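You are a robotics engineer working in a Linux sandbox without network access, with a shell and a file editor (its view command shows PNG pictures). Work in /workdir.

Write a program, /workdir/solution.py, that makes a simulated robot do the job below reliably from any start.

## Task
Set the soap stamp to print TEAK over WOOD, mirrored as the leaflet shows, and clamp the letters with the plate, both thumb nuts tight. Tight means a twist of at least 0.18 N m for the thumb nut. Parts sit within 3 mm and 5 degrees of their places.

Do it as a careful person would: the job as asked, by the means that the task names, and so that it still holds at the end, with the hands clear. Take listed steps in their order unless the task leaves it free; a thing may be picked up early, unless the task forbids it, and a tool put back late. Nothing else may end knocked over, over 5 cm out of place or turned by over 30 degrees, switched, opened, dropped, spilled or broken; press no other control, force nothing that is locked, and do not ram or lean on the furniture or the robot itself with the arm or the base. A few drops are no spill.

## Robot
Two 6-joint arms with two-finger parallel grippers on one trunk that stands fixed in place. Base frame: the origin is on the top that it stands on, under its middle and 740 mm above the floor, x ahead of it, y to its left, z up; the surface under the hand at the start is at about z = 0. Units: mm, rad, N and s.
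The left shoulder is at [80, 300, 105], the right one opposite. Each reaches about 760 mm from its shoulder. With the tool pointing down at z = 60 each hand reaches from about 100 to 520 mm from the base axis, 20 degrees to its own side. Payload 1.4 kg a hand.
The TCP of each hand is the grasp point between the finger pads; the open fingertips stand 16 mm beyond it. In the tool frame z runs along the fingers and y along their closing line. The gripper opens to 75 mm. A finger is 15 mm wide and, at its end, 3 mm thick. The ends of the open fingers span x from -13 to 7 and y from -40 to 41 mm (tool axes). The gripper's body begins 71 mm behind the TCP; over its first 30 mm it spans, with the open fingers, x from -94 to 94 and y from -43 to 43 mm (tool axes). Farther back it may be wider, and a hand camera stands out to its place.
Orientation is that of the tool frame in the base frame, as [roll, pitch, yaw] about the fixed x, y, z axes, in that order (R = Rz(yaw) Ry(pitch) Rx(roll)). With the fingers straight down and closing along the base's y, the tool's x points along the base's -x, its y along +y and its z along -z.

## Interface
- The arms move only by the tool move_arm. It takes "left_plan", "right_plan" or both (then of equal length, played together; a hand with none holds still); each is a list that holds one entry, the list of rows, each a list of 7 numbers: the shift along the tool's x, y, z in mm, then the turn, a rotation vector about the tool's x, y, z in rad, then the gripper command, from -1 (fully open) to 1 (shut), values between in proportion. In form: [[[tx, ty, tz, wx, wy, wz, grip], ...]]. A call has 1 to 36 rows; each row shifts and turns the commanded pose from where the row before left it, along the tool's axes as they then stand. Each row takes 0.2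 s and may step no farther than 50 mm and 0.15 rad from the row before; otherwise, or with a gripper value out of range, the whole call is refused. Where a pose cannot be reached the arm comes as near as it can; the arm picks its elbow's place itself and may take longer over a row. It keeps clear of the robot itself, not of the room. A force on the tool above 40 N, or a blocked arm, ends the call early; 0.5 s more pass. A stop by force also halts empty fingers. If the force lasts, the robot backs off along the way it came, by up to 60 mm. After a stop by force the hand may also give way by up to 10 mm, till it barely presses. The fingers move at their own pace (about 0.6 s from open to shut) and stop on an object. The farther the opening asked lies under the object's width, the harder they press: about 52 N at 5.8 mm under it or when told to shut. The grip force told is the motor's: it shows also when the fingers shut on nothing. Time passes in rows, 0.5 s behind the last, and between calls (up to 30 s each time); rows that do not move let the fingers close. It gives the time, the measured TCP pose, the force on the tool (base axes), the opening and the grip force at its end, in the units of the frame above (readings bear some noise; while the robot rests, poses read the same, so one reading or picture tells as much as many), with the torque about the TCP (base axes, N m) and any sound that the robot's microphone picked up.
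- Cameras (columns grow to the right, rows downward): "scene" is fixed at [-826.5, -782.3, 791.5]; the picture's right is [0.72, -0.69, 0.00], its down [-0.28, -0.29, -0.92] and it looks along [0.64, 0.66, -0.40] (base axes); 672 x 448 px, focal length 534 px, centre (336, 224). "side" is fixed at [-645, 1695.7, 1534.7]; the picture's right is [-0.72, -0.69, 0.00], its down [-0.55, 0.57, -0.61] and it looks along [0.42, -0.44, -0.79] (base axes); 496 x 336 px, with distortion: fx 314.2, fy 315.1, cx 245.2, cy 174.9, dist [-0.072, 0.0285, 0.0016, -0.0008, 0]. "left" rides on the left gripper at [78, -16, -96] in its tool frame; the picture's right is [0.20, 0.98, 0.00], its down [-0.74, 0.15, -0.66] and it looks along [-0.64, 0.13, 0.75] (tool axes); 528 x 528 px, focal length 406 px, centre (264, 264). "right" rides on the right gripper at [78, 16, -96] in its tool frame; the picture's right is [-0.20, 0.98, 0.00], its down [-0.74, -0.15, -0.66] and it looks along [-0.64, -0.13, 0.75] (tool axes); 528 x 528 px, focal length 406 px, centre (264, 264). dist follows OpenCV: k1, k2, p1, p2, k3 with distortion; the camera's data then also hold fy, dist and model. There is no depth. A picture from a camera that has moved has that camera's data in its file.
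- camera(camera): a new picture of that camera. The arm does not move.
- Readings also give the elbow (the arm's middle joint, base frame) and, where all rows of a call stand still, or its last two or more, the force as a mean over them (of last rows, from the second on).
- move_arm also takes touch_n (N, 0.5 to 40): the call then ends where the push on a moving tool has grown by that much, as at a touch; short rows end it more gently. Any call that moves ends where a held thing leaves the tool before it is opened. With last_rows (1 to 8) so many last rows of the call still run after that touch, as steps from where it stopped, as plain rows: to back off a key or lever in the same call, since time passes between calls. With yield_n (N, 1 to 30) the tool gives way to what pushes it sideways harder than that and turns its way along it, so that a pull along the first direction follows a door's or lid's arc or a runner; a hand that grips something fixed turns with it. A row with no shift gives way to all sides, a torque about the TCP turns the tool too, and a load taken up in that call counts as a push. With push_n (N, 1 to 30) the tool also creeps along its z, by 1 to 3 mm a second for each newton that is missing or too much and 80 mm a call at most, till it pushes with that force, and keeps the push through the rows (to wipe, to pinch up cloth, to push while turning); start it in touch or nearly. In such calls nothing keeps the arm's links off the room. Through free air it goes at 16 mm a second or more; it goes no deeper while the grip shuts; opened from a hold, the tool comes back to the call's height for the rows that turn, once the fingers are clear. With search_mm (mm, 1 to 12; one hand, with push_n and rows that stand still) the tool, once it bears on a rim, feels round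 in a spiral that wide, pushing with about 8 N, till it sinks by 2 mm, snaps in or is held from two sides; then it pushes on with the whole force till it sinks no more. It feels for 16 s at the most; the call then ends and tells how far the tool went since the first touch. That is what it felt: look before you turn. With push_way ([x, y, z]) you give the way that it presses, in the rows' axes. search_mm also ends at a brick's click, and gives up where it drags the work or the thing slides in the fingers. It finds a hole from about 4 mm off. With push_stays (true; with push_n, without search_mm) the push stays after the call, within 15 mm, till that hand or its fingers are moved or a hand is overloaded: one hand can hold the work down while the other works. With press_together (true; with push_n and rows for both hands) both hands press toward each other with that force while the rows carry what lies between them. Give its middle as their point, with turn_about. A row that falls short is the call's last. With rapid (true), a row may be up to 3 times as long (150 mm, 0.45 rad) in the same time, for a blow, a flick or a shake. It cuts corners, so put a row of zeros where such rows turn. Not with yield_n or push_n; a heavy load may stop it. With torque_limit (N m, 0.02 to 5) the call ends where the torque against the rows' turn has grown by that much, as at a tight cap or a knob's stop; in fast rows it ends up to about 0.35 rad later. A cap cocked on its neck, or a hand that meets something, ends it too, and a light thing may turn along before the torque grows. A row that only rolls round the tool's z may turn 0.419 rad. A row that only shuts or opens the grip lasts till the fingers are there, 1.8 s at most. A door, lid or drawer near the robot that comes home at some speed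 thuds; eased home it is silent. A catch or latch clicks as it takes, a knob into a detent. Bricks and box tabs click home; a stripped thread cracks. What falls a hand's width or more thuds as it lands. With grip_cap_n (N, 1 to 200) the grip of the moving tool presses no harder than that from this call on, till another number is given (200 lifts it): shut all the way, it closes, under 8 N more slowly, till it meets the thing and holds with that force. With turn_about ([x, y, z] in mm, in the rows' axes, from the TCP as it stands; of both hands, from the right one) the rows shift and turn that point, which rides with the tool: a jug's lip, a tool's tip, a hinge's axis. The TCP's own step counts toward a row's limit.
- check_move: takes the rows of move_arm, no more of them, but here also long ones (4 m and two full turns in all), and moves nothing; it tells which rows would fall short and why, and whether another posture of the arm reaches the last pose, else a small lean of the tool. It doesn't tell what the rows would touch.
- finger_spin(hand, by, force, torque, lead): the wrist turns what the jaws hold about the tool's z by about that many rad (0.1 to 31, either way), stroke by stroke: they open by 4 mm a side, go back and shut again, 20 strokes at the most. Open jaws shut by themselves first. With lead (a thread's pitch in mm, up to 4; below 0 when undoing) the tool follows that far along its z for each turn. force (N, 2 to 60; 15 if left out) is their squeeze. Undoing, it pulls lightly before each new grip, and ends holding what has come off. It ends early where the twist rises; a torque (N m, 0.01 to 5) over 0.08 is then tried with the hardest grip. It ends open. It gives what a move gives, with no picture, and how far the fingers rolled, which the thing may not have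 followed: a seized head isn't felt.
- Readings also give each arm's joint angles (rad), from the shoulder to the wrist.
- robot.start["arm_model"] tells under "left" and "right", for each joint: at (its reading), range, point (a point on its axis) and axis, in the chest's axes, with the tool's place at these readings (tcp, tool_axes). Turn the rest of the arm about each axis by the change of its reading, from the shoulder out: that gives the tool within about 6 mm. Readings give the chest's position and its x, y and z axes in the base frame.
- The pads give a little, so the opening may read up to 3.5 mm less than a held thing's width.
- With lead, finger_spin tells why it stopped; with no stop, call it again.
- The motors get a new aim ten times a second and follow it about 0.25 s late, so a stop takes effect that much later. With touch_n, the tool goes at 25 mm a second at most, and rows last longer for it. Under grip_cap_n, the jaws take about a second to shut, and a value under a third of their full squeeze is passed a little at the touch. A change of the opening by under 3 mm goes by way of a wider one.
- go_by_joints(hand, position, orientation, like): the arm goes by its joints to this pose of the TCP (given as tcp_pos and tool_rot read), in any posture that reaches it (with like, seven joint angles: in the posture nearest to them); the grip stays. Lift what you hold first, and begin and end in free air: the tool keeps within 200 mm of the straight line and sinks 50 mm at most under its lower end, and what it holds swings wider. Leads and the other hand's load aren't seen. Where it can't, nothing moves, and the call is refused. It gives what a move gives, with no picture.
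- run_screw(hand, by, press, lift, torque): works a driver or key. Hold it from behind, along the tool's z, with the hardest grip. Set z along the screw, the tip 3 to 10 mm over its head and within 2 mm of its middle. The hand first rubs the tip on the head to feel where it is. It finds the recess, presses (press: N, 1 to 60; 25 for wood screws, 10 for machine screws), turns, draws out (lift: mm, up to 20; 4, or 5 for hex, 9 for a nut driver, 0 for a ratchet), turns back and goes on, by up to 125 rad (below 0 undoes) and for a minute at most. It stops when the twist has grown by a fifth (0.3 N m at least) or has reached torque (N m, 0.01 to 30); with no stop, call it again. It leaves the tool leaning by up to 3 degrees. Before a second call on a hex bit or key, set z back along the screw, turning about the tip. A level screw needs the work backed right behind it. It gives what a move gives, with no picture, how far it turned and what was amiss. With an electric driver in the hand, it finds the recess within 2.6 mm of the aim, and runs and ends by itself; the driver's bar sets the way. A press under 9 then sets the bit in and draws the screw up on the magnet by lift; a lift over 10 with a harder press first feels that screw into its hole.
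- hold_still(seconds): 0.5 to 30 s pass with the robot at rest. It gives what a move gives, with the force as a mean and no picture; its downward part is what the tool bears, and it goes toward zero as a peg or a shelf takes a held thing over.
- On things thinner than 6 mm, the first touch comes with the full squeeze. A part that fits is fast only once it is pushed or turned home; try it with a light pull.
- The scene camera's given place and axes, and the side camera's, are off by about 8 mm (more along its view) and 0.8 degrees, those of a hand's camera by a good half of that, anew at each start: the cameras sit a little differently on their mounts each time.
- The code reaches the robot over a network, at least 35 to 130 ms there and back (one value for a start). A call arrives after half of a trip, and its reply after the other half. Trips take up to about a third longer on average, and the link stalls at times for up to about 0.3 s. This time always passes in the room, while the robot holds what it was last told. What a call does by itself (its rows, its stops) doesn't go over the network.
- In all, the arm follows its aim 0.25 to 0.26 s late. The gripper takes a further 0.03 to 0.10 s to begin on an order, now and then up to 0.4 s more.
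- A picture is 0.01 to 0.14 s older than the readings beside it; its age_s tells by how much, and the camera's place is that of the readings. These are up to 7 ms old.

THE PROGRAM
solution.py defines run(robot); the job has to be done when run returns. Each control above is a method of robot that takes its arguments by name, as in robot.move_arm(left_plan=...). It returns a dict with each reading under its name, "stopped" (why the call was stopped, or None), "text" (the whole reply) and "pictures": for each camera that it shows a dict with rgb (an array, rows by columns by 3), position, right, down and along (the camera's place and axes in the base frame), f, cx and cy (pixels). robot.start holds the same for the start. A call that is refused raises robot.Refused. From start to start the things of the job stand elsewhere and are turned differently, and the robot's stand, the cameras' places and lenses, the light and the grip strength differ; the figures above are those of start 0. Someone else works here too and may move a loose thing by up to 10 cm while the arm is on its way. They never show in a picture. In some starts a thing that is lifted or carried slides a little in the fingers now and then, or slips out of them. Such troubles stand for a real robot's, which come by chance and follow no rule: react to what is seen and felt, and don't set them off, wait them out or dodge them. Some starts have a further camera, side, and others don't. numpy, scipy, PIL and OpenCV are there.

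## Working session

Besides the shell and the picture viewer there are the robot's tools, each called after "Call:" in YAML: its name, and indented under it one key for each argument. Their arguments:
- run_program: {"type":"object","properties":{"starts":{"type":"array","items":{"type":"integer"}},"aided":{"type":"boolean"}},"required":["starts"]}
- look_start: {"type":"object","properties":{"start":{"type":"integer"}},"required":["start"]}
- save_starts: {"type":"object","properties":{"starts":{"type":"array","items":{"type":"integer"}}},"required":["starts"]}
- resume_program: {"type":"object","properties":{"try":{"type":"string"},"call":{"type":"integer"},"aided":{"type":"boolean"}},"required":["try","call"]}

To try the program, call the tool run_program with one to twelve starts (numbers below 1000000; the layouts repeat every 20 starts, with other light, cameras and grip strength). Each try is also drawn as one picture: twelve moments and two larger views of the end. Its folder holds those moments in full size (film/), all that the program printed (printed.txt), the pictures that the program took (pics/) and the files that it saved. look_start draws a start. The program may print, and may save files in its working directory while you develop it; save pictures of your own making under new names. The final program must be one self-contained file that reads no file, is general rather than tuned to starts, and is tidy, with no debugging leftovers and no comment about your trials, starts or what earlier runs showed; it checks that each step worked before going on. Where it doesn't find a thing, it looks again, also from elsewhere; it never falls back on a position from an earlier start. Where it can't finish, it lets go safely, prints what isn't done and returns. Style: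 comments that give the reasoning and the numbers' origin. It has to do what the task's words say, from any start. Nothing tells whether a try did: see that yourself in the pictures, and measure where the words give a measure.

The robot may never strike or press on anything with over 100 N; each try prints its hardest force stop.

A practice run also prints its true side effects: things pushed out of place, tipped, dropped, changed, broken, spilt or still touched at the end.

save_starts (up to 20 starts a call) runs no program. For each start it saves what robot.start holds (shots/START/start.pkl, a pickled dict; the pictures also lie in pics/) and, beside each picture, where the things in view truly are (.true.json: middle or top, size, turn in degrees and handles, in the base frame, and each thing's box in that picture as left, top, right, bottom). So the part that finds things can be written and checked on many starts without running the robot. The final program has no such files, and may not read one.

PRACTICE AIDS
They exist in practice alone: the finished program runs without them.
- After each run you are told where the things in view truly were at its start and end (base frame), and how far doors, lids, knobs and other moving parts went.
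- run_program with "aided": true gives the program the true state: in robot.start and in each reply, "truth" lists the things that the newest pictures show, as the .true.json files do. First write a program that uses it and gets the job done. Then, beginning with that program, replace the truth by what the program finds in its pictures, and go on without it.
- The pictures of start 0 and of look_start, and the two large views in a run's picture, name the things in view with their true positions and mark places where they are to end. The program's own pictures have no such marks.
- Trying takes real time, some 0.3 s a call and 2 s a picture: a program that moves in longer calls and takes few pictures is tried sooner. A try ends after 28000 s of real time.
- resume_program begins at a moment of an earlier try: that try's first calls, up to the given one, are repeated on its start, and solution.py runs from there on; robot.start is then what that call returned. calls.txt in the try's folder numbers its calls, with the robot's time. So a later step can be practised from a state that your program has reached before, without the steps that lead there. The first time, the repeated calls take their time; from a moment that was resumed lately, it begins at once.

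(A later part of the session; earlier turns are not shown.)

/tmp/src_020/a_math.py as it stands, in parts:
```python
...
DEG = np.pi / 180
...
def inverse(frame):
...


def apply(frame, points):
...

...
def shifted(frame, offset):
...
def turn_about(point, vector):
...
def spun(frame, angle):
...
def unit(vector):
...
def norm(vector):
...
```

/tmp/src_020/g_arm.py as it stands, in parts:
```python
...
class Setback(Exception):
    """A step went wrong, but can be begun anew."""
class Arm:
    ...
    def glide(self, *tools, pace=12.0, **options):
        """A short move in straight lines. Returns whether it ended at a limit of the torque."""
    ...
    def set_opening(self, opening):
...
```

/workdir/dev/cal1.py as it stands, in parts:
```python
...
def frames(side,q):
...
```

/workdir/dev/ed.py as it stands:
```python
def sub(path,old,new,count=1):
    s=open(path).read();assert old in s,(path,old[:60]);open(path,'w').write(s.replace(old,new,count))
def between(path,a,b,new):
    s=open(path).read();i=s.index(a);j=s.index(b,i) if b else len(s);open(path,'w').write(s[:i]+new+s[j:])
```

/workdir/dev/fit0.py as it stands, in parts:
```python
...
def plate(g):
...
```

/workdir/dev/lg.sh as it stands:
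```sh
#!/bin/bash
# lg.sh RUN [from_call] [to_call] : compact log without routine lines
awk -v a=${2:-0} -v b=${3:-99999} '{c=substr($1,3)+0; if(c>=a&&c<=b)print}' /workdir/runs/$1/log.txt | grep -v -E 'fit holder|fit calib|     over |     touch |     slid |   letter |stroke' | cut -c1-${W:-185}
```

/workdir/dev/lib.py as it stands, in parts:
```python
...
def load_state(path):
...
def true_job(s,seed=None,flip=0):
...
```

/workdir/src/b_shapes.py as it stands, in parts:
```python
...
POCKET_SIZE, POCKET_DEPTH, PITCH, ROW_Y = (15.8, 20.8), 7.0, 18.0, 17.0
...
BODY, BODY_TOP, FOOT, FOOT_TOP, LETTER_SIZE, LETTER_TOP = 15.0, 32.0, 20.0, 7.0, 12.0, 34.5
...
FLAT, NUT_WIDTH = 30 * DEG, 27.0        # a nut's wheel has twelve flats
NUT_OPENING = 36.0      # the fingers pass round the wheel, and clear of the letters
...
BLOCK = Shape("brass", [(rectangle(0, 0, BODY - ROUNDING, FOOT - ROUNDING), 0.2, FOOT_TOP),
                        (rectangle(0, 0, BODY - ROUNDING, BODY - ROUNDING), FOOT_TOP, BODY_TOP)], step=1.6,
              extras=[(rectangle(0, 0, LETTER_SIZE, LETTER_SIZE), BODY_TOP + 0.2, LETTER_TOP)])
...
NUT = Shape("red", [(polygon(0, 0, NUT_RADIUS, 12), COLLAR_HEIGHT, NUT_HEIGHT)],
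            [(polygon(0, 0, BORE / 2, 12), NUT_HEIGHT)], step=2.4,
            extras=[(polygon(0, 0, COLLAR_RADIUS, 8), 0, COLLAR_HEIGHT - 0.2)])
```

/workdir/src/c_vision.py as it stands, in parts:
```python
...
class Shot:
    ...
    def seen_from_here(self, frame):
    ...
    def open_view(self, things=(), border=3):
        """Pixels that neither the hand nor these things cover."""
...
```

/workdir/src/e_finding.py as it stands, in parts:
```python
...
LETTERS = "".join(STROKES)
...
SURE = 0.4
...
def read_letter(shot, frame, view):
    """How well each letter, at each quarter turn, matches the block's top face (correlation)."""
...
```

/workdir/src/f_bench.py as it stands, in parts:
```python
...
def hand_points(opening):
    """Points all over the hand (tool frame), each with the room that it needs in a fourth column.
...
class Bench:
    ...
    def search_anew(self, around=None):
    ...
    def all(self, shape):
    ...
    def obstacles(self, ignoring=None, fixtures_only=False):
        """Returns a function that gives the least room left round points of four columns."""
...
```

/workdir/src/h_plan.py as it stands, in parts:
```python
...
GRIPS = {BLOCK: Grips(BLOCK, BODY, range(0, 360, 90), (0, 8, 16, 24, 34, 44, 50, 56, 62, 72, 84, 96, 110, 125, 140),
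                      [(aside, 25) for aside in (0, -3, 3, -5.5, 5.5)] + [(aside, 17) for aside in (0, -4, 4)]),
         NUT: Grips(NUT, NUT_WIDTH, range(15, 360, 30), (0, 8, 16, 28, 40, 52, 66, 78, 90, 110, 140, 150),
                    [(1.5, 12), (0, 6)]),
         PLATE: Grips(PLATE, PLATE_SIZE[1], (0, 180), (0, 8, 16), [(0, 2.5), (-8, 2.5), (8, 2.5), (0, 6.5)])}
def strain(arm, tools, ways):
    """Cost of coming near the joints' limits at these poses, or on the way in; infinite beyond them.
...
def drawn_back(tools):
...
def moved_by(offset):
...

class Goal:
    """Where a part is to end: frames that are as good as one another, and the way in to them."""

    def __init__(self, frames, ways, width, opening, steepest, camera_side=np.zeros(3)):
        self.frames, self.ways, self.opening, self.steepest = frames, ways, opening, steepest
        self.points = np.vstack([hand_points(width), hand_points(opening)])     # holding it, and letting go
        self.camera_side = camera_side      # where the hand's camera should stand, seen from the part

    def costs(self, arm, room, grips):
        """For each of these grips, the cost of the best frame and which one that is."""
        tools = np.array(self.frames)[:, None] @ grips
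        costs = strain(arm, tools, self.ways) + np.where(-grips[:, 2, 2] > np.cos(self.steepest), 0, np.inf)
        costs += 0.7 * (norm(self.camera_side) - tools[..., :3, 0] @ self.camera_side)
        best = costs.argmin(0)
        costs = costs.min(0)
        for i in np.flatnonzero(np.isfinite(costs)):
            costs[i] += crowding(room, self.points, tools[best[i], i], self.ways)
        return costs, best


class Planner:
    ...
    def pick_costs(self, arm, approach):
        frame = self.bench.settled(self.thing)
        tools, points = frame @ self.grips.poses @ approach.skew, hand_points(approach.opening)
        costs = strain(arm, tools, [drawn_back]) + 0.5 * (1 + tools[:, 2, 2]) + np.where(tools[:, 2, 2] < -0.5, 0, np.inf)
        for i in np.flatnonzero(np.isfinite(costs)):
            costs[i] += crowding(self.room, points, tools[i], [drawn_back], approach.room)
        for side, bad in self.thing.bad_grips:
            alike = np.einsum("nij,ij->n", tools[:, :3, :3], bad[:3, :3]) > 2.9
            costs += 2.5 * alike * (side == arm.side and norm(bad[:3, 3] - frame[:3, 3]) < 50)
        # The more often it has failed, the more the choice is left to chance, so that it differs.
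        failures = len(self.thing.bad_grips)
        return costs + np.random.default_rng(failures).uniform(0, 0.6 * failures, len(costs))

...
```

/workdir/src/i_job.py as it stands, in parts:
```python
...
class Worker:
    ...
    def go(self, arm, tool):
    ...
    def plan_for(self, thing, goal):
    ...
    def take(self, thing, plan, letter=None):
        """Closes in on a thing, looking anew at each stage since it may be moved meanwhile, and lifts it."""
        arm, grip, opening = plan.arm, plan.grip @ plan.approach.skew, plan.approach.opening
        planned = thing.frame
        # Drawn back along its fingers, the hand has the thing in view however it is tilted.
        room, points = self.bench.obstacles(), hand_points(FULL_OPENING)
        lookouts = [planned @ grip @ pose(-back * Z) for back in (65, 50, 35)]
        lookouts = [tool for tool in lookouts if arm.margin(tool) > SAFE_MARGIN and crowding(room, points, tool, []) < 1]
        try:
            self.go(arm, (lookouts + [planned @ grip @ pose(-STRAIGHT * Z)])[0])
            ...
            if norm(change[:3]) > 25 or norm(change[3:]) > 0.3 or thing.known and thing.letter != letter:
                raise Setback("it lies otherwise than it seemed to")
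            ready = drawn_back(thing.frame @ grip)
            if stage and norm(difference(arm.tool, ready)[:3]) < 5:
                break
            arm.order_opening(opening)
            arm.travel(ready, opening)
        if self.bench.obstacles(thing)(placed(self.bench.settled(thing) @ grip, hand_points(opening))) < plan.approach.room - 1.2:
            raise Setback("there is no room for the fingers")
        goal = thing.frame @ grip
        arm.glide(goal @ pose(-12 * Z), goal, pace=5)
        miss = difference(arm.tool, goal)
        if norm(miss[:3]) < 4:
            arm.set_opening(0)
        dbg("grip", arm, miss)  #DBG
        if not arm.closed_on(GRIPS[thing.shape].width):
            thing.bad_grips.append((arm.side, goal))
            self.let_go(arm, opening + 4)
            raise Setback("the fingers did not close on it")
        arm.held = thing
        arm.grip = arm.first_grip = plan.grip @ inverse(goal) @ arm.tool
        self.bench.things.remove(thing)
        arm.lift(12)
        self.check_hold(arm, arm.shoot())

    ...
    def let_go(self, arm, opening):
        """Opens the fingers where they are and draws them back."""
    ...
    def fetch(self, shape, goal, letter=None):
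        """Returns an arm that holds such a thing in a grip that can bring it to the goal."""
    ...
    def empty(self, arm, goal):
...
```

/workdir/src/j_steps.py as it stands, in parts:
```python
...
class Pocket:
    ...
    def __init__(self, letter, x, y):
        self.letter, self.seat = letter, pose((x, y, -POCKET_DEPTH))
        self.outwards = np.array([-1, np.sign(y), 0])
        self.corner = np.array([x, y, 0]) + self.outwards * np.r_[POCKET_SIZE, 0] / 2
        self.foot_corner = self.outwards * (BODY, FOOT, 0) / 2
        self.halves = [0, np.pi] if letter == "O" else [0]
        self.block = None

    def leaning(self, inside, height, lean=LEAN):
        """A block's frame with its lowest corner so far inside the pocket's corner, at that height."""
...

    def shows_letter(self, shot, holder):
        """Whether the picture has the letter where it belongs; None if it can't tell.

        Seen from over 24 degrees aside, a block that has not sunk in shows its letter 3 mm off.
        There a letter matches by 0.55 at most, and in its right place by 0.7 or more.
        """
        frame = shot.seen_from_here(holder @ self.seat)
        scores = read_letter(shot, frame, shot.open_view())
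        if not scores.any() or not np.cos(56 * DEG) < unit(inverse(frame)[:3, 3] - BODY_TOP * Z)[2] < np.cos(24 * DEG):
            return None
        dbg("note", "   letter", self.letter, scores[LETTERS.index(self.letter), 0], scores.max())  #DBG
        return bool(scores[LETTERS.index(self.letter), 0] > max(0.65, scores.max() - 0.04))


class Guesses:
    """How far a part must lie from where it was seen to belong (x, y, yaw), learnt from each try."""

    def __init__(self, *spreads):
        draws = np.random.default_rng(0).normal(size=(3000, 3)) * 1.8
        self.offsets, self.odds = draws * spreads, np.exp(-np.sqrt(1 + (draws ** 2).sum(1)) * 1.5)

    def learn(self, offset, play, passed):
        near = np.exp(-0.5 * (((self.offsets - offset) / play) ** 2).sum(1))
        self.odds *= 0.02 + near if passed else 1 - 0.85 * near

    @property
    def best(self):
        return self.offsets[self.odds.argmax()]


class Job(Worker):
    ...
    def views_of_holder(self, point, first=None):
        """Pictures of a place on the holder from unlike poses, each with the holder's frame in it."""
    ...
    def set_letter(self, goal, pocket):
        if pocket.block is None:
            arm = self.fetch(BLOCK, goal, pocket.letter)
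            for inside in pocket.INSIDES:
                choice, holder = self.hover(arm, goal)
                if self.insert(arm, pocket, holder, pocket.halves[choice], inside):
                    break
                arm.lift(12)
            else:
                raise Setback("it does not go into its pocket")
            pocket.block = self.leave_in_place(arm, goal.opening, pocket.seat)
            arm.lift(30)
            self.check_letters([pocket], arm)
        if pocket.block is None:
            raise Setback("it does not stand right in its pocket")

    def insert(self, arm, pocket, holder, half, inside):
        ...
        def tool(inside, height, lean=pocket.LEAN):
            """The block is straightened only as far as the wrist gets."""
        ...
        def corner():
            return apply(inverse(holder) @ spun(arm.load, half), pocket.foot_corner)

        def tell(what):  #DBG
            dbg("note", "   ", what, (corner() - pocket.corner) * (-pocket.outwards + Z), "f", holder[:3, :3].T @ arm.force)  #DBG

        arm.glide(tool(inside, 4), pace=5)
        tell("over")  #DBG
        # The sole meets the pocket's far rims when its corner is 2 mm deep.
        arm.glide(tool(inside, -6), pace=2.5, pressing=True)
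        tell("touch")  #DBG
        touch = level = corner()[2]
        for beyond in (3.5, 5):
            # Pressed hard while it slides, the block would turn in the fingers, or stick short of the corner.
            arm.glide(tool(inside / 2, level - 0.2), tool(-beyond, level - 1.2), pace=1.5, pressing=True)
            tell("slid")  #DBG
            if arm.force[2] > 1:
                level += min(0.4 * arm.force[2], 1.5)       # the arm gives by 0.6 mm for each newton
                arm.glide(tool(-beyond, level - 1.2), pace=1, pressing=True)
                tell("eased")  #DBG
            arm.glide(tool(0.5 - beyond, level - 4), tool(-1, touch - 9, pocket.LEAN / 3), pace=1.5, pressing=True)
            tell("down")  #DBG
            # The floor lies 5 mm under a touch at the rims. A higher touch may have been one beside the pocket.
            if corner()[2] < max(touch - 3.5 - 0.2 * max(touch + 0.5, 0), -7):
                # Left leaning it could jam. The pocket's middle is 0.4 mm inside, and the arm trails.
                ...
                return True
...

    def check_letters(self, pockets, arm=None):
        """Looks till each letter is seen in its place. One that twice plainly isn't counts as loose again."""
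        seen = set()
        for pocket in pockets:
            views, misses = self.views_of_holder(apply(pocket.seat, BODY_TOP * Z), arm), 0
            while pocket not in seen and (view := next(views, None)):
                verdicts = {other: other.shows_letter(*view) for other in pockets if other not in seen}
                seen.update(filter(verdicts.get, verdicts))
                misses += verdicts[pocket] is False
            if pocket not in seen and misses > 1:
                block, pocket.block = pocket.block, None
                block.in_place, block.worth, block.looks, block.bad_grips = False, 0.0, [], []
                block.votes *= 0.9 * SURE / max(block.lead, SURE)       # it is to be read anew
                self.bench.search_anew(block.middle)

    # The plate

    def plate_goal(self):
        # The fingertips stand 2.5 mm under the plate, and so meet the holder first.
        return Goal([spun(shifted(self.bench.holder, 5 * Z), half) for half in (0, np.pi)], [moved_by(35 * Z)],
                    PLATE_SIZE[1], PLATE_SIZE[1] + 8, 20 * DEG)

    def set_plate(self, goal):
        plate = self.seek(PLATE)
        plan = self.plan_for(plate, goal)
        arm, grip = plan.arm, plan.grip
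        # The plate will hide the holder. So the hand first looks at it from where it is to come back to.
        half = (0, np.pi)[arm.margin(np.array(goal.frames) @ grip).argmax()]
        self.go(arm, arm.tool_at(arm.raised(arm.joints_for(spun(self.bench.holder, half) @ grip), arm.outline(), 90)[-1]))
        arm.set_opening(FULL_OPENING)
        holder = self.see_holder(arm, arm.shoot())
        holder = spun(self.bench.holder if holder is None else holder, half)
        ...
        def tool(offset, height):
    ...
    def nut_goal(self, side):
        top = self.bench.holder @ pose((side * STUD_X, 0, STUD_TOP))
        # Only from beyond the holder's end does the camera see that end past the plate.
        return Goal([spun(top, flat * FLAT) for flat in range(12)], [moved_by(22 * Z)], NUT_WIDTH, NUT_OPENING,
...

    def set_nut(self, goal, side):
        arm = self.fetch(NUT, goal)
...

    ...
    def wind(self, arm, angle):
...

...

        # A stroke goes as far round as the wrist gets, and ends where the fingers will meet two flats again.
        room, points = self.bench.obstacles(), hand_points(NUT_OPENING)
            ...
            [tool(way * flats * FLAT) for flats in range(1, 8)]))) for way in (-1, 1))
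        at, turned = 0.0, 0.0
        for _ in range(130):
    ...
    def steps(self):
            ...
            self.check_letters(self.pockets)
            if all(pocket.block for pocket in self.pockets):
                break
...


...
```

```bash
cd /workdir; cat > /tmp/e1.py <<'EOF'
exec(open('/workdir/dev/ed.py').read())
H='/workdir/src/h_plan.py';I='/workdir/src/i_job.py';J='/workdir/src/j_steps.py'
sub(H,'''class Goal:
    """Where a part is to end: frames that are as good as one another, and the way in to them."""

    def __init__(self, frames, ways, width, opening, steepest, camera_side=np.zeros(3)):
''','''def turning_range(arm, tools, axis):
    """How far the wrist gets round an upright axis from these poses, and 9 mm lower: back, and clockwise."""
    step, ends = 2.5 * DEG, []
    for way in (-1, 1):
        turns = np.array([turn_about(axis, -way * i * step * Z) for i in range(1, 96)])
        free = np.isfinite(strain(arm, turns @ tools[..., None, :, :], [moved_by(-9 * Z)]))
        ends.append(way * step * np.cumprod(free, -1).sum(-1))
    return ends


class Goal:
    """Where a part is to end: frames that are as good as one another, and the way in to them."""

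    def __init__(self, frames, ways, width, opening, steepest, dislike=lambda arm, tools: 0):
''')
sub(H,'''        self.camera_side = camera_side      # where the hand's camera should stand, seen from the part
''','''        self.dislike = dislike      # any further cost of an arm's poses there
''')
sub(H,'''        costs += 0.7 * (norm(self.camera_side) - tools[..., :3, 0] @ self.camera_side)
''','''        costs[np.isfinite(costs)] += self.dislike(arm, tools[np.isfinite(costs)])
''')
sub(H,'''        tools, points = frame @ self.grips.poses @ approach.skew, hand_points(approach.opening)
''','''        tools, points = frame @ self.grips.poses @ approach.skew, hand_points(approach.opening)
        if self.thing.in_place:     # the closing fingers are not to catch its neighbours
            points = np.vstack([points, hand_points(self.grips.width + 3)])
''')
between(J,'''        # Only from beyond the holder's end does''','''    def set_nut(''','''
        def dislike(arm, tools):
            """A stroke has to be a flat long, with 10 degrees to spare, and long ones are fewer.
            Only from beyond the holder's end does the camera see that end past the plate."""
            back, forth = turning_range(arm, tools, top[:3, 3])
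            flats = (forth - back - 9.9 * DEG) // FLAT
            return np.where(flats > 0, 3 / np.maximum(flats, 1), np.inf) + 0.7 * (1 - side * tools[:, :3, 0] @ top[:3, 0])

        return Goal([spun(top, flat * FLAT) for flat in range(12)], [moved_by(22 * Z)], NUT_WIDTH, NUT_OPENING,
                    4 * DEG, dislike)

''')
between(J,'''        # A stroke goes as far round as the wrist gets''','''        at, turned = 0.0, 0.0''','''        # A stroke is so many flats long, so that the fingers meet two flats again, and keeps off the wrist's limits.
        back, forth = sorted(sense * end for end in turning_range(arm, start, axis))
        length = FLAT * max((forth - back) // FLAT, 1)
        last = max((back + forth + length) / 2, 0)
        first = last - length
''')
sub(J,'''        # The sole meets the pocket's far rims when its corner is 2 mm deep.
        arm.glide(tool(inside, -6), pace=2.5, pressing=True)
        tell("touch")  #DBG
        touch = level = corner()[2]
''','''        # The sole meets the pocket's far rims when its corner is 2 mm deep. In free air the arm trails by 2 mm at most.
        for depth in (-6, -9, -12):
            arm.glide(tool(inside, depth), pace=2.5, pressing=True)
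            tell("touch")  #DBG
            if corner()[2] - depth > 2.4:
                break
        touch = level = corner()[2]
''')
sub(J,'''            if corner()[2] < max(touch - 3.5 - 0.2 * max(touch + 0.5, 0), -7):''','''            if corner()[2] < touch - 3.5 - 0.2 * max(touch + 0.5, 0):''')
sub(J,'''        self.block = None

    def leaning''','''        self.block, self.faulty = None, False       # what was left here, and whether it was seen to stand wrong

    def leaning''')
between(J,'''    def shows_letter(''','''class Guesses''','''    def verdict(self, shot, holder):
        """1 if the picture has the letter where it belongs, -1 if it hasn't, 0 if it can't tell.

        Seen from over 24 degrees aside, a block that has not sunk in shows its letter 3 mm off.
        There a letter matches by 0.55 at most, and in its right place mostly by 0.7 or more.
        """
        frame = shot.seen_from_here(holder @ self.seat)
        scores = read_letter(shot, frame, shot.open_view())
        steepness = unit(inverse(frame)[:3, 3] - BODY_TOP * Z)[2]
        if not scores.any() or not np.cos(56 * DEG) < steepness < np.cos(24 * DEG):
            return 0
        score = scores[LETTERS.index(self.letter), 0]
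        dbg("note", "   letter", self.letter, score, scores.max())  #DBG
        return -1 if score < max(0.55, scores.max() - 0.04) else int(score > 0.65)


''')
sub(J,'''        if pocket.block is None:
            arm = self.fetch(BLOCK''','''        if pocket.faulty:
            self.take_out(goal, pocket)
        if pocket.block is None:
            arm = self.fetch(BLOCK''')
sub(J,'''        if pocket.block is None:
            raise Setback("it does not stand right in its pocket")
''','''        if pocket.faulty:
            raise Setback("it does not stand right in its pocket")
''')
between(J,'''    def check_letters(''','''    # The plate
''','''    def check_letters(self, pockets, arm=None):
        """Looks till more pictures speak for each letter than against it, or two more against it."""
        tally = dict.fromkeys(pockets, 0)
        for pocket in pockets:
            views = self.views_of_holder(apply(pocket.seat, BODY_TOP * Z), arm)
            while -2 < tally[pocket] < 1 and (view := next(views, None)):
                for other in pockets:
                    tally[other] += other.verdict(*view) if tally[other] < 1 else 0
            pocket.faulty = tally[pocket] < 0

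    def take_out(self, goal, pocket):
        """Sets a faulty letter aside, to be read anew. Among the others it can't be made out, so it
        is taken where it was left, at a height between the pocket's floor and its rim."""
        block = pocket.block
        block.frame, block.bad_grips = shifted(block.frame, POCKET_DEPTH / 2 * Z), []
        for _ in range(3):
            if block in self.bench.things:
                with contextlib.suppress(Setback):
                    plan = self.plan_for(block, goal)
                    plan.arm.set_opening(plan.approach.opening)
                    self.go(plan.arm, drawn_back(block.frame @ plan.grip @ plan.approach.skew))
                    self.grasp(block, plan)
        if block in self.bench.things:      # it has fallen over
            self.bench.things.remove(block)
            self.bench.search_anew(block.middle)
        pocket.block, pocket.faulty, block.in_place = None, False, False
        block.votes *= 0.9 * SURE / max(block.lead, SURE)
        for arm in self.arms:
            self.empty(arm, goal)

''')
sub(J,'''                if pocket.block is None:
                    yield f"letter''','''                if pocket.block is None or pocket.faulty:
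                    yield f"letter''')
sub(J,'''            if all(pocket.block for pocket in self.pockets):''','''            if not any(pocket.faulty for pocket in self.pockets):''')
sub(I,'''            raise Setback("there is no room for the fingers")
        goal = thing.frame @ grip
''','''            raise Setback("there is no room for the fingers")
        self.grasp(thing, plan)

    def grasp(self, thing, plan):
        """Takes a thing from where the hand stands ready, and lifts it."""
        arm, goal = plan.arm, thing.frame @ plan.grip @ plan.approach.skew
''')
sub(I,'''            self.let_go(arm, opening + 4)
            raise Setback("the fingers did not close on it")''','''            self.let_go(arm, plan.approach.opening + 4)
            raise Setback("the fingers did not close on it")''')
sub(I,'''since it may be moved meanwhile, and lifts it."""''','''since it may be moved meanwhile, and takes it."""''')
sub(I,'''"""Takes a thing from where the hand stands ready, and lifts it."""''','''"""Grips and lifts a thing before which the hand stands ready."""''')
EOF
python3 /tmp/e1.py; ./build.sh dev; grep -n "shows_letter\|camera_side" -r src dev/*.py; cat > /tmp/w2.py <<'EOF'
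def dbg(*a):pass
exec(open('/workdir/dev/lib.py').read())
for s in range(20):
  for seed in (1,2):
    j=true_job(s,seed*100+s,seed%2);out=[]
    for side in(-1,1):
        g=j.nut_goal(side);ax=g.frames[0][:3,3]
        for a in j.arms:
            t=time.time();c,b=g.costs(a,j.bench.obstacles(),GRIPS[NUT].poses);i=c.argmin()
            if np.isfinite(c[i]):
                T=g.frames[b[i]]@GRIPS[NUT].poses[i];r=turning_range(a,T,ax)
                out.append('%d%s(%d,%d) c%.1f [%d %d] %.1fs'%(side,a.side[0],ax[0],ax[1],c[i],r[0]/DEG,r[1]/DEG,time.time()-t))
    print(s,' | '.join(out))
EOF
python3 /tmp/w2.py
```

```text
built 1.7 s
0 -1l(397,44) c0.6 [-217 22] 0.1s | 1r(397,-104) c0.5 [-45 197] 0.1s
0 -1r(397,44) c4.3 [-40 0] 0.0s | -1l(397,44) c0.6 [-217 22] 0.1s | 1r(397,-104) c0.5 [-45 195] 0.1s
1 -1l(397,144) c0.5 [-172 70] 0.1s | 1r(397,-4) c2.0 [-25 67] 0.1s | 1l(397,-4) c2.2 [-2 67] 0.1s
1 -1l(397,144) c0.5 [-169 70] 0.1s | 1r(397,-4) c2.5 [-25 47] 0.1s | 1l(397,-4) c2.2 [-32 65] 0.1s
2 -1r(397,-6) c2.0 [-67 5] 0.1s | -1l(397,-6) c2.3 [-50 25] 0.1s | 1r(397,-154) c0.5 [-37 202] 0.1s
2 -1r(397,-6) c1.8 [-70 5] 0.1s | -1l(397,-6) c2.4 [-42 27] 0.1s | 1r(397,-154) c0.5 [-37 205] 0.1s
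3 -1l(397,44) c0.6 [-220 20] 0.1s | 1r(397,-104) c0.5 [-47 195] 0.1s
3 -1l(397,44) c0.6 [-217 22] 0.1s | 1r(397,-104) c0.5 [-42 197] 0.1s
4 -1l(397,144) c0.5 [-172 70] 0.1s | 1r(397,-4) c2.0 [-25 72] 0.1s | 1l(397,-4) c2.2 [-2 77] 0.1s
4 -1l(397,144) c0.5 [-169 70] 0.1s | 1r(397,-4) c2.0 [-27 67] 0.1s | 1l(397,-4) c3.5 [-42 27] 0.1s
5 -1r(347,44) c2.1 [-65 25] 0.1s | -1l(347,44) c0.5 [-155 87] 0.1s | 1r(347,-104) c0.5 [-50 192] 0.1s
5 -1r(347,44) c1.4 [-84 25] 0.1s | -1l(347,44) c0.5 [-155 84] 0.1s | 1r(347,-104) c0.5 [-50 192] 0.1s
6 -1l(397,44) c0.5 [-187 52] 0.1s | 1r(397,-104) c0.5 [-47 195] 0.1s
6 -1l(397,44) c0.6 [-187 52] 0.1s | 1r(397,-104) c0.5 [-45 195] 0.1s
7 -1l(347,94) c0.5 [-160 82] 0.1s | 1r(347,-54) c0.5 [-55 185] 0.1s | 1l(347,-54) c2.4 [-25 47] 0.1s
7 -1l(347,94) c0.5 [-162 80] 0.1s | 1r(347,-54) c0.5 [-55 187] 0.1s | 1l(347,-54) c4.0 [-25 40] 0.1s
8 -1l(397,44) c0.5 [-189 50] 0.1s | 1r(397,-104) c0.5 [-45 197] 0.1s
8 -1l(397,44) c0.6 [-189 50] 0.1s | 1r(397,-104) c0.5 [-45 195] 0.1s
9 -1r(347,44) c2.3 [-57 25] 0.1s | -1l(347,44) c0.5 [-155 84] 0.1s | 1r(347,-104) c0.5 [-50 192] 0.1s
9 -1r(347,44) c2.1 [-62 22] 0.1s | -1l(347,44) c0.5 [-155 84] 0.1s | 1r(347,-104) c0.5 [-52 189] 0.1s
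10 -1r(390,-41) c0.5 [-217 22] 0.1s | 1r(495,-146) c3.7 [-20 42] 0.1s
10 -1r(390,-41) c0.5 [-187 52] 0.1s | -1l(390,-41) c5.2 [-22 17] 0.0s | 1r(495,-146) c2.8 [-59 12] 0.1s
11 -1l(397,144) c0.5 [-172 70] 0.1s | 1r(397,-4) c2.2 [-22 59] 0.1s | 1l(397,-4) c2.1 [-5 67] 0.1s
11 -1l(397,144) c0.5 [-172 70] 0.1s | 1r(397,-4) c2.1 [-27 67] 0.1s | 1l(397,-4) c2.2 [-2 72] 0.1s
12 -1l(347,194) c0.5 [-177 67] 0.1s | 1r(347,46) c2.4 [-32 50] 0.1s | 1l(347,46) c0.6 [-35 207] 0.1s
12 -1l(347,194) c0.5 [-177 67] 0.1s | 1r(347,46) c1.1 [-35 202] 0.1s | 1l(347,46) c0.6 [-35 207] 0.1s
13 -1l(397,44) c0.5 [-187 52] 0.1s | 1r(397,-104) c0.5 [-42 197] 0.1s
13 -1r(397,44) c4.7 [-2 37] 0.0s | -1l(397,44) c0.5 [-187 52] 0.1s | 1r(397,-104) c0.5 [-47 195] 0.1s
14 -1r(397,-6) c1.5 [-107 5] 0.1s | -1l(397,-6) c2.1 [-62 27] 0.1s | 1r(397,-154) c0.5 [-40 202] 0.1s
14 -1r(397,-6) c1.6 [-94 5] 0.1s | -1l(397,-6) c4.2 [-35 25] 0.1s | 1r(397,-154) c0.5 [-40 202] 0.1s
15 -1l(397,44) c0.6 [-220 22] 0.1s | 1r(397,-104) c0.5 [-45 195] 0.1s
15 -1r(397,44) c4.7 [-2 37] 0.0s | -1l(397,44) c0.6 [-217 22] 0.1s | 1r(397,-104) c0.5 [-47 192] 0.1s
16 -1r(397,-6) c1.9 [-70 5] 0.1s | -1l(397,-6) c2.2 [-59 27] 0.1s | 1r(397,-154) c0.5 [-37 205] 0.1s
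16 -1r(397,-6) c2.2 [-59 32] 0.1s | -1l(397,-6) c2.4 [-42 27] 0.1s | 1r(397,-154) c0.5 [-42 200] 0.1s
17 -1l(397,144) c0.5 [-169 70] 0.1s | 1r(397,-4) c2.0 [-25 62] 0.1s | 1l(397,-4) c2.2 [-2 72] 0.1s
17 -1l(397,144) c0.5 [-172 70] 0.1s | 1r(397,-4) c2.2 [-25 59] 0.1s | 1l(397,-4) c2.0 [-5 72] 0.1s
18 -1l(397,144) c0.5 [-172 70] 0.1s | 1r(397,-4) c2.4 [-27 57] 0.1s | 1l(397,-4) c2.1 [-2 67] 0.1s
18 -1l(397,144) c0.5 [-172 70] 0.1s | 1r(397,-4) c2.1 [-25 62] 0.1s | 1l(397,-4) c2.2 [-2 75] 0.1s
19 -1l(397,94) c0.5 [-165 77] 0.1s | 1r(397,-54) c0.6 [-20 220] 0.1s
19 -1l(397,94) c0.5 [-165 77] 0.1s | 1r(397,-54) c0.5 [-52 189] 0.1s
```

```bash
cd /workdir; cat > /tmp/w3.py <<'EOF'
def dbg(*a):pass
exec(open('/workdir/dev/lib.py').read())
import glob
def best(j):
    out=[]
    for side in(-1,1):
        g=j.nut_goal(side);ax=g.frames[0][:3,3];w=[]
        for a in j.arms:
            T=np.array(g.frames)@GRIPS[NUT].poses[np.argmin(GRIPS[NUT].dislike)]
            ok=np.isfinite(strain(a,T,g.ways))
            r=turning_range(a,T,ax);w.append(int(((r[1]-r[0])*ok).max()/DEG))
        out.append(w)
    return out
for f in sorted(glob.glob('/workdir/runs/02[0-3]*/state_survey.pkl')):
    try: j,truth=load_state(f)
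    except Exception as e: print(f,e);continue
    b=best(j)
    if min(max(w) for w in b)<150: print(f.split('/')[3],b)
for s in (1,2,4,10,14,16):
    print(s,sorted(min(max(w) for w in best(true_job(s,seed*100+s,seed%2))) for seed in range(40)))
EOF
python3 /tmp/w3.py; sed -n '/def true_job/,/^def /p' dev/lib.py
```

```text
020_start51 [[0, 239], [70, 85]]
020_start56 [[90, 74], [242, 0]]
020_start57 [[0, 240], [55, 59]]
020_start58 [[0, 242], [92, 57]]
021_start61 [[0, 242], [80, 80]]
021_start62 [[90, 62], [242, 0]]
021_start63 [[45, 74], [242, 0]]
021_start64 [[0, 240], [77, 50]]
021_start66 [[37, 117], [242, 0]]
021_start70 [[242, 0], [65, 0]]
021_start78 [[0, 242], [85, 55]]
022_start81 [[0, 242], [82, 67]]
022_start82 [[90, 62], [242, 0]]
022_start83 [[47, 74], [240, 0]]
022_start90 [[242, 0], [67, 0]]
022_start91 [[0, 242], [70, 87]]
022_start96 [[92, 77], [242, 0]]
022_start98 [[0, 242], [85, 52]]
023_start104 [[0, 240], [74, 50]]
023_start117 [[0, 240], [59, 62]]
023_start118 [[0, 242], [90, 57]]
1 [65, 67, 70, 70, 70, 72, 72, 72, 72, 74, 74, 74, 77, 77, 77, 77, 77, 77, 80, 80, 80, 80, 80, 80, 80, 82, 82, 82, 82, 82, 82, 82, 82, 85, 85, 87, 87, 90, 90, 90]
2 [65, 67, 70, 70, 70, 70, 72, 72, 72, 72, 72, 72, 72, 74, 74, 74, 74, 75, 77, 77, 77, 77, 77, 80, 82, 82, 82, 82, 82, 85, 87, 87, 87, 87, 87, 90, 92, 92, 97, 100]
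4 [70, 70, 72, 72, 72, 72, 72, 74, 74, 74, 75, 75, 77, 77, 77, 77, 80, 80, 80, 80, 80, 80, 82, 82, 82, 82, 85, 85, 85, 85, 85, 85, 87, 90, 92, 92, 92, 94, 94, 97]
10 [45, 45, 45, 45, 45, 47, 47, 47, 49, 50, 50, 50, 52, 52, 52, 52, 52, 52, 54, 54, 55, 55, 55, 55, 55, 57, 57, 57, 57, 57, 59, 62, 62, 62, 65, 65, 65, 70, 72, 72]
14 [67, 67, 70, 70, 70, 72, 72, 72, 74, 77, 77, 77, 77, 77, 80, 80, 80, 82, 82, 82, 82, 82, 85, 85, 85, 85, 87, 87, 87, 87, 87, 90, 90, 90, 90, 90, 92, 94, 100, 107]
16 [70, 72, 72, 72, 72, 72, 72, 72, 74, 74, 75, 77, 77, 77, 77, 77, 77, 80, 80, 80, 80, 80, 82, 82, 82, 85, 85, 87, 87, 87, 87, 87, 90, 92, 94, 94, 94, 97, 97, 102]
def true_job(s,seed=None,flip=0):
    tr=true_layout(s);j=Job(FakeRobot());h=[t for t in tr if t['name']=='type holder'][0]
    j.bench.set_holder(lying_flat(*h['centre'][:2],HOLDER_TOP,h['yaw']*DEG));rng=np.random.default_rng(seed)
    for a in j.arms:
        if seed is not None: a.errors=USUAL_ERRORS+ERROR_SPREADS*rng.normal(size=18)*np.r_[[.8]*6,[.5]*12]
        a.open_shot=Shot(j.robot.start['pictures'][a.side],a.side,75,np.ones(3))
    for t in tr:
        n=t['name'];sh=BLOCK if 'block' in n else NUT if 'nut' in n else PLATE if 'plate' in n else None
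        if sh is None: continue
        R=turn(t['yaw']*DEG*Z)@turn((1-2*flip)*t['tilt']*DEG*(Y if t['tilt']==90 else X))
        f=pose(np.array(t['centre'])-R@sh.middle,R)
        low=apply(f,sh.corners)[:,2].min();f[2,3]+=(t['foot_top_z'][0] if t['tilt']<5 else max(t['foot_top_z'][0],j.bench.ground_at(f[:3,3]) if sh is BLOCK else 0))-low
        th=Thing(sh,f);th.worth=.004
        if sh is BLOCK: th.votes[LETTERS.index(n[7].upper()),0]=3
        j.bench.things.append(th)
    j.bench.search_anew();return j

def job_of(run,pic):
```

```bash
cd /workdir; python3 - <<'EOF'
exec(open('/workdir/dev/ed.py').read())
J='/workdir/src/j_steps.py'
sub(J,"with 10 degrees to spare","with 5 degrees to spare")
sub(J,"9.9 * DEG","4.9 * DEG")
EOF
./build.sh dev; W=190 dev/lg.sh 023_start109 305 345
```

```text
built 1.4 s
[c305 p96 t678]    slip? [0.74, 0.76, 0.12]
[c305 p96 t678]   fit hold 0.81 47 [ 0.73 -0.83  0.32] [ 0.43 -0.06 -0.27]
[c307 p97 t683]    slip? [0.82, 0.83, 0.2]
[c307 p97 t683]   fit hold 0.87 53 [0.49 0.11 0.42] [ 0.34  0.95 -0.05]
[c308 p97 t686]   down at [255.  98.  42.] dz -1.3 f [-4.8  4.8 14.5]
[c311 p97 t690] PLAN brass O 0.99 w2.0 [260.  92.  26.] yaw 120 tilt 0 | true  o  d=[-1.8 -1.2  0.4] yaw 113.0 tilt 0
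[c311 p97 t690]      right direct 28.0 1.2 [0. 0. 0.] grip [ 1.5  0.  36. ] z [ 0.  0. -1.] joints [ 69.  47.  55.  72.  90. -52.] cpu 108
[c313 p97 t701]   LAG right [ 6.23 12.64  1.72] [ 2.37 -1.82  0.11] [ 1.   1.6 -0.2]
[c313 p97 t701] SETBACK the arm does not get there
[c313 p97 t701] PLAN brass O 0.99 w2.0 [260.  92.  26.] yaw 120 tilt 0 | true  o  d=[-1.8 -1.2  0.4] yaw 113.0 tilt 0
[c313 p97 t701]      left direct 28.0 1.2 [0. 0. 0.] grip [10.  -0.  35.2] z [-0.28  0.   -0.96] joints [ 44.   0. 122.  40.  84. -16.] cpu 108
[c314 p97 t706] move_arm stop: None | right hand out of reach, approached as far as the arm can: row 15 (row 15: joint 4 at its end (1 is at the shoulder); short by 32.0 mm and 0.14 rad)
[c314 p97 t706]   LAG right [186.67 128.37  19.6 ] [  1.7   -6.37 -71.65] [1.7 0.5 0.1]
[c314 p97 t706] SETBACK the arm does not get there
[c314 p97 t706] PLAN brass O 0.99 w2.0 [260.  92.  26.] yaw 120 tilt 0 | true  o  d=[-1.8 -1.2  0.4] yaw 113.0 tilt 0
[c314 p97 t706]      right direct 28.0 1.2 [0. 0. 0.] grip [-0.3  0.  34.4] z [ 0.41  0.   -0.91] joints [ 61.  32.  80.  49.  70. -57.] cpu 109
[c315 p97 t710]   LAG right [-6.54 -0.4   5.16] [-1.97 -0.67  1.75] [1.1 0.1 1. ]
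[c316 p98 t710]   take O 1.23 w4.7 [ 5.35 -2.05 -2.51] [ 0.   -0.   -7.54] | true  o  d=[-2.8  4.4 -2.2] yaw 113.0 tilt 0
[c317 p98 t713]   LAG right [-5.24 -1.56  3.39] [-1.4  -0.52  0.96] [-1.3 -2.2 -0.3]
[c318 p99 t713]   take O 1.25 w4.0 [ 4.08 -2.49 -3.26] [-0.   -0.   -7.53] | true  o  d=[-1.8  3.5 -2.9] yaw 113.0 tilt 0
[c320 p100 t715]   take O 1.18 w3.5 [ 2.69 -3.25 -2.29] [-0.   -0.   -7.65] | true  o  d=[-0.4  2.7 -1.9] yaw 113.0 tilt 0
[c322 p101 t717]   take O 1.11 w4.7 [-1.38 -2.11  0.54] [-0.   -0.   -9.08] | true  o  d=[ 0.7 -1.3  0.9] yaw 113.0 tilt 0
[c325 p101 t722]   grip w 13.1 miss [ 0.53 -0.15  1.69] [-0.04  0.3   0.11] f [ 0.6 -0.4  1.9]
[c327 p102 t723]    slip? [0.77, 0.84, 0.27]
[c327 p102 t723]   fit hold 0.89 50 [1.6  0.07 0.41] [-0.88 -1.51 -0.6 ]
[c329 p103 t727]    slip? [0.77, 0.79, 0.31]
[c329 p103 t727]   fit hold 0.80 40 [ 0.15 -0.19  0.07] [-0.24 -0.48 -0.39]
[c333 p103 t739]     down [ 0.    0.2  -7.76] f [0.16 0.13 6.9 ]
[c334 p103 t742]     straight [ 0.34  0.78 -7.59] f [ 0.56 -0.29  9.2 ]
[c339 p104 t747] PLAN brass D 1.72 w4.5 [403. -49.  26.] yaw 55 tilt 0 | true  d  d=[ 0.4  1.8 -0.4] yaw 57.0 tilt 0
[c339 p104 t747]      right relay 28.0 1.2 [0. 0. 0.] grip [-1.5  0.  36. ] z [ 0.  0. -1.] joints [ 39.  47.  56.  72.  91. -17.] cpu 112
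[c340 p104 t751]   LAG right [16.81 14.91  2.13] [ 1.5  -5.18 -0.07] [-3.  -3.5 -2. ]
[c340 p104 t751] SETBACK the arm does not get there
[c340 p104 t751] PLAN brass D 1.72 w4.5 [403. -49.  26.] yaw 55 tilt 0 | true  d  d=[ 0.4  1.8 -0.4] yaw 57.0 tilt 0
[c340 p104 t751]      right relay 28.0 1.2 [0. 0. 0.] grip [ 0.   3.  35.7] z [-0.   -0.14 -0.99] joints [35. 36. 73. 63. 98. 69.] cpu 113
[c341 p104 t756]   LAG right [-12.1  -10.52   1.44] [ 4.43  1.22 -0.72] [ 0.4 -1.3 -1. ]
[c341 p104 t756] SETBACK the arm does not get there
[c341 p104 t756] PLAN brass D 1.72 w4.5 [403. -49.  26.] yaw 55 tilt 0 | true  d  d=[ 0.4  1.8 -0.4] yaw 57.0 tilt 0
[c341 p104 t756]      right relay 28.0 1.2 [0. 0. 0.] grip [-0.  -4.5 36. ] z [ 0.  0. -1.] joints [  43.   33.   80.   62.   90. -103.] cpu 114
[c343 p105 t764]   take D 1.72 w5.2 [-1.05 -1.55  2.74] [0.   0.   0.16] | true  d  d=[1.2 0.  2.4] yaw 57.0 tilt 0
[c345 p106 t767]   take D 1.81 w4.0 [-0.71 -2.32  0.52] [ 0.    0.   -4.35] | true  d  d=[ 2.  -0.1  0.2] yaw 57.0 tilt 0
```

```bash
cd /workdir; W=190 dev/lg.sh 023_start119 215 232; echo; W=190 dev/lg.sh 022_start80 404 420; cat dev/lg.sh
```

```text
[c215 p71 t464]     down [ 0.69  0.61 -8.82] f [-0.4   1.53  8.19]
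[c216 p71 t467]     straight [ 1.21  0.53 -8.32] f [-1.6  -1.57  7.01]
[c221 p72 t472] PLAN brass W 2.21 w5.5 [466.  90.  28.] yaw 91 tilt 0 | true  w  d=[1.  0.1 1.7] yaw 91.0 tilt 0
[c221 p72 t472]      left direct 28.0 1.2 [0. 0. 0.] grip [ 1.5  0.  36. ] z [ 0.  0. -1.] joints [ 22.  39.  70.  70.  92. 116.] cpu 79
[c223 p73 t479]   take W 3.47 w5.1 [ 0.23  0.34 -1.58] [ 0.   -0.    2.19] | true  w  d=[0.6 0.4 0.1] yaw 91.0 tilt 0
[c223 p73 t479] SETBACK there is no free way
[c223 p73 t479] PLAN brass W 3.47 w5.1 [465.  90.  26.] yaw 93 tilt 0 | true  w  d=[0.6 0.4 0.1] yaw 91.0 tilt 0
[c223 p73 t479]      left relay 28.0 1.2 [0. 0. 0.] grip [ 0.   3.  35.7] z [-0.   -0.14 -0.99] joints [26. 47. 56. 69. 95. 32.] cpu 81
[c225 p74 t485]   take W 4.62 w5.4 [-0.56  0.83  0.27] [-0.   -0.   -0.78] | true  w  d=[-0.2 -0.3  0.4] yaw 91.0 tilt 0
[c227 p75 t488]   take W 5.15 w6.0 [0.59 1.31 1.2 ] [-0.   -0.   -1.54] | true  w  d=[-0.7  0.9  1.3] yaw 91.0 tilt 0
[c229 p75 t491]   grip w 14.3 miss [-0.71 -1.32  0.14] [ 0.16 -0.28  0.03] f [ 1.8 -1.9  1.2]
[c231 p76 t492]   fit hold 0.96 45 [ 1.37 -0.82  0.06] [-1.41  0.44  0.44]

[c404 p113 t805]   fit seated 0.90 65 [ 0.54 -0.02 -0.51] [0.06 0.17 0.03]
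[c404 p113 t805] STATE plate at call 404
[c404 p113 t805] PLAN red None 0.00 w4.6 [ 290. -261.   17.] yaw 24 tilt 0 | true nut d=[ 0.9  0.5 -0.1] yaw -5.0 tilt 0
[c404 p113 t805]      right direct 40.0 1.2 [0. 0. 0.] grip [ 0.  0. 23.] z [ 0.  0. -1.] joints [ 19.   2. 125.  53.  92. -53.] cpu 55
[c406 p114 t809]   take None 0.00 w5.2 [-1.34 -1.69  0.4 ] [-0.    0.    1.09] | true nut d=[ 0.4 -1.6  0.3] yaw -5.0 tilt 0
[c408 p115 t811]   take None 0.00 w5.3 [-1.95 -2.07  0.3 ] [-0.    0.    0.62] | true nut d=[-0.  -2.2  0.2] yaw -5.0 tilt 0
[c410 p115 t813]   grip w 26.1 miss [-0.59  0.19  0.62] [ 0.02  0.03 -0.02] f [ 0.4 -0.6  0.8]
[c412 p116 t814]   fit hold 0.83 40 [-0.02 -0.67  0.29] [ 0.24  0.57 -0.12]
[c412 p116 t814] SETBACK there is no free way
[c414 p117 t821]   fit hold 0.81 39 [-0.16 -0.07  0.15] [ 0.07  0.36 -0.04]
[c415 p117 t823]   down at [320.  89.  32.] dz -0.61 f [-2.5 -4.2  4.7]
[c418 p117 t826] PLAN red None 0.00 w5.0 [346. 151.  17.] yaw 17 tilt 0 | true nut d=[ 3.  -0.7  0.1] yaw -12.0 tilt 0
[c418 p117 t826]      left direct 40.0 1.2 [0. 0. 0.] grip [ 0.  0. 23.] z [ 0.  0. -1.] joints [ 36.  15. 109.  55.  90. -80.] cpu 56
#!/bin/bash
# lg.sh RUN [from_call] [to_call] : compact log without routine lines
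awk -v a=${2:-0} -v b=${3:-99999} '{c=substr($1,3)+0; if(c>=a&&c<=b)print}' /workdir/runs/$1/log.txt | grep -v -E 'fit holder|fit calib|     over |     touch |     slid |   letter |stroke' | cut -c1-${W:-185}
```

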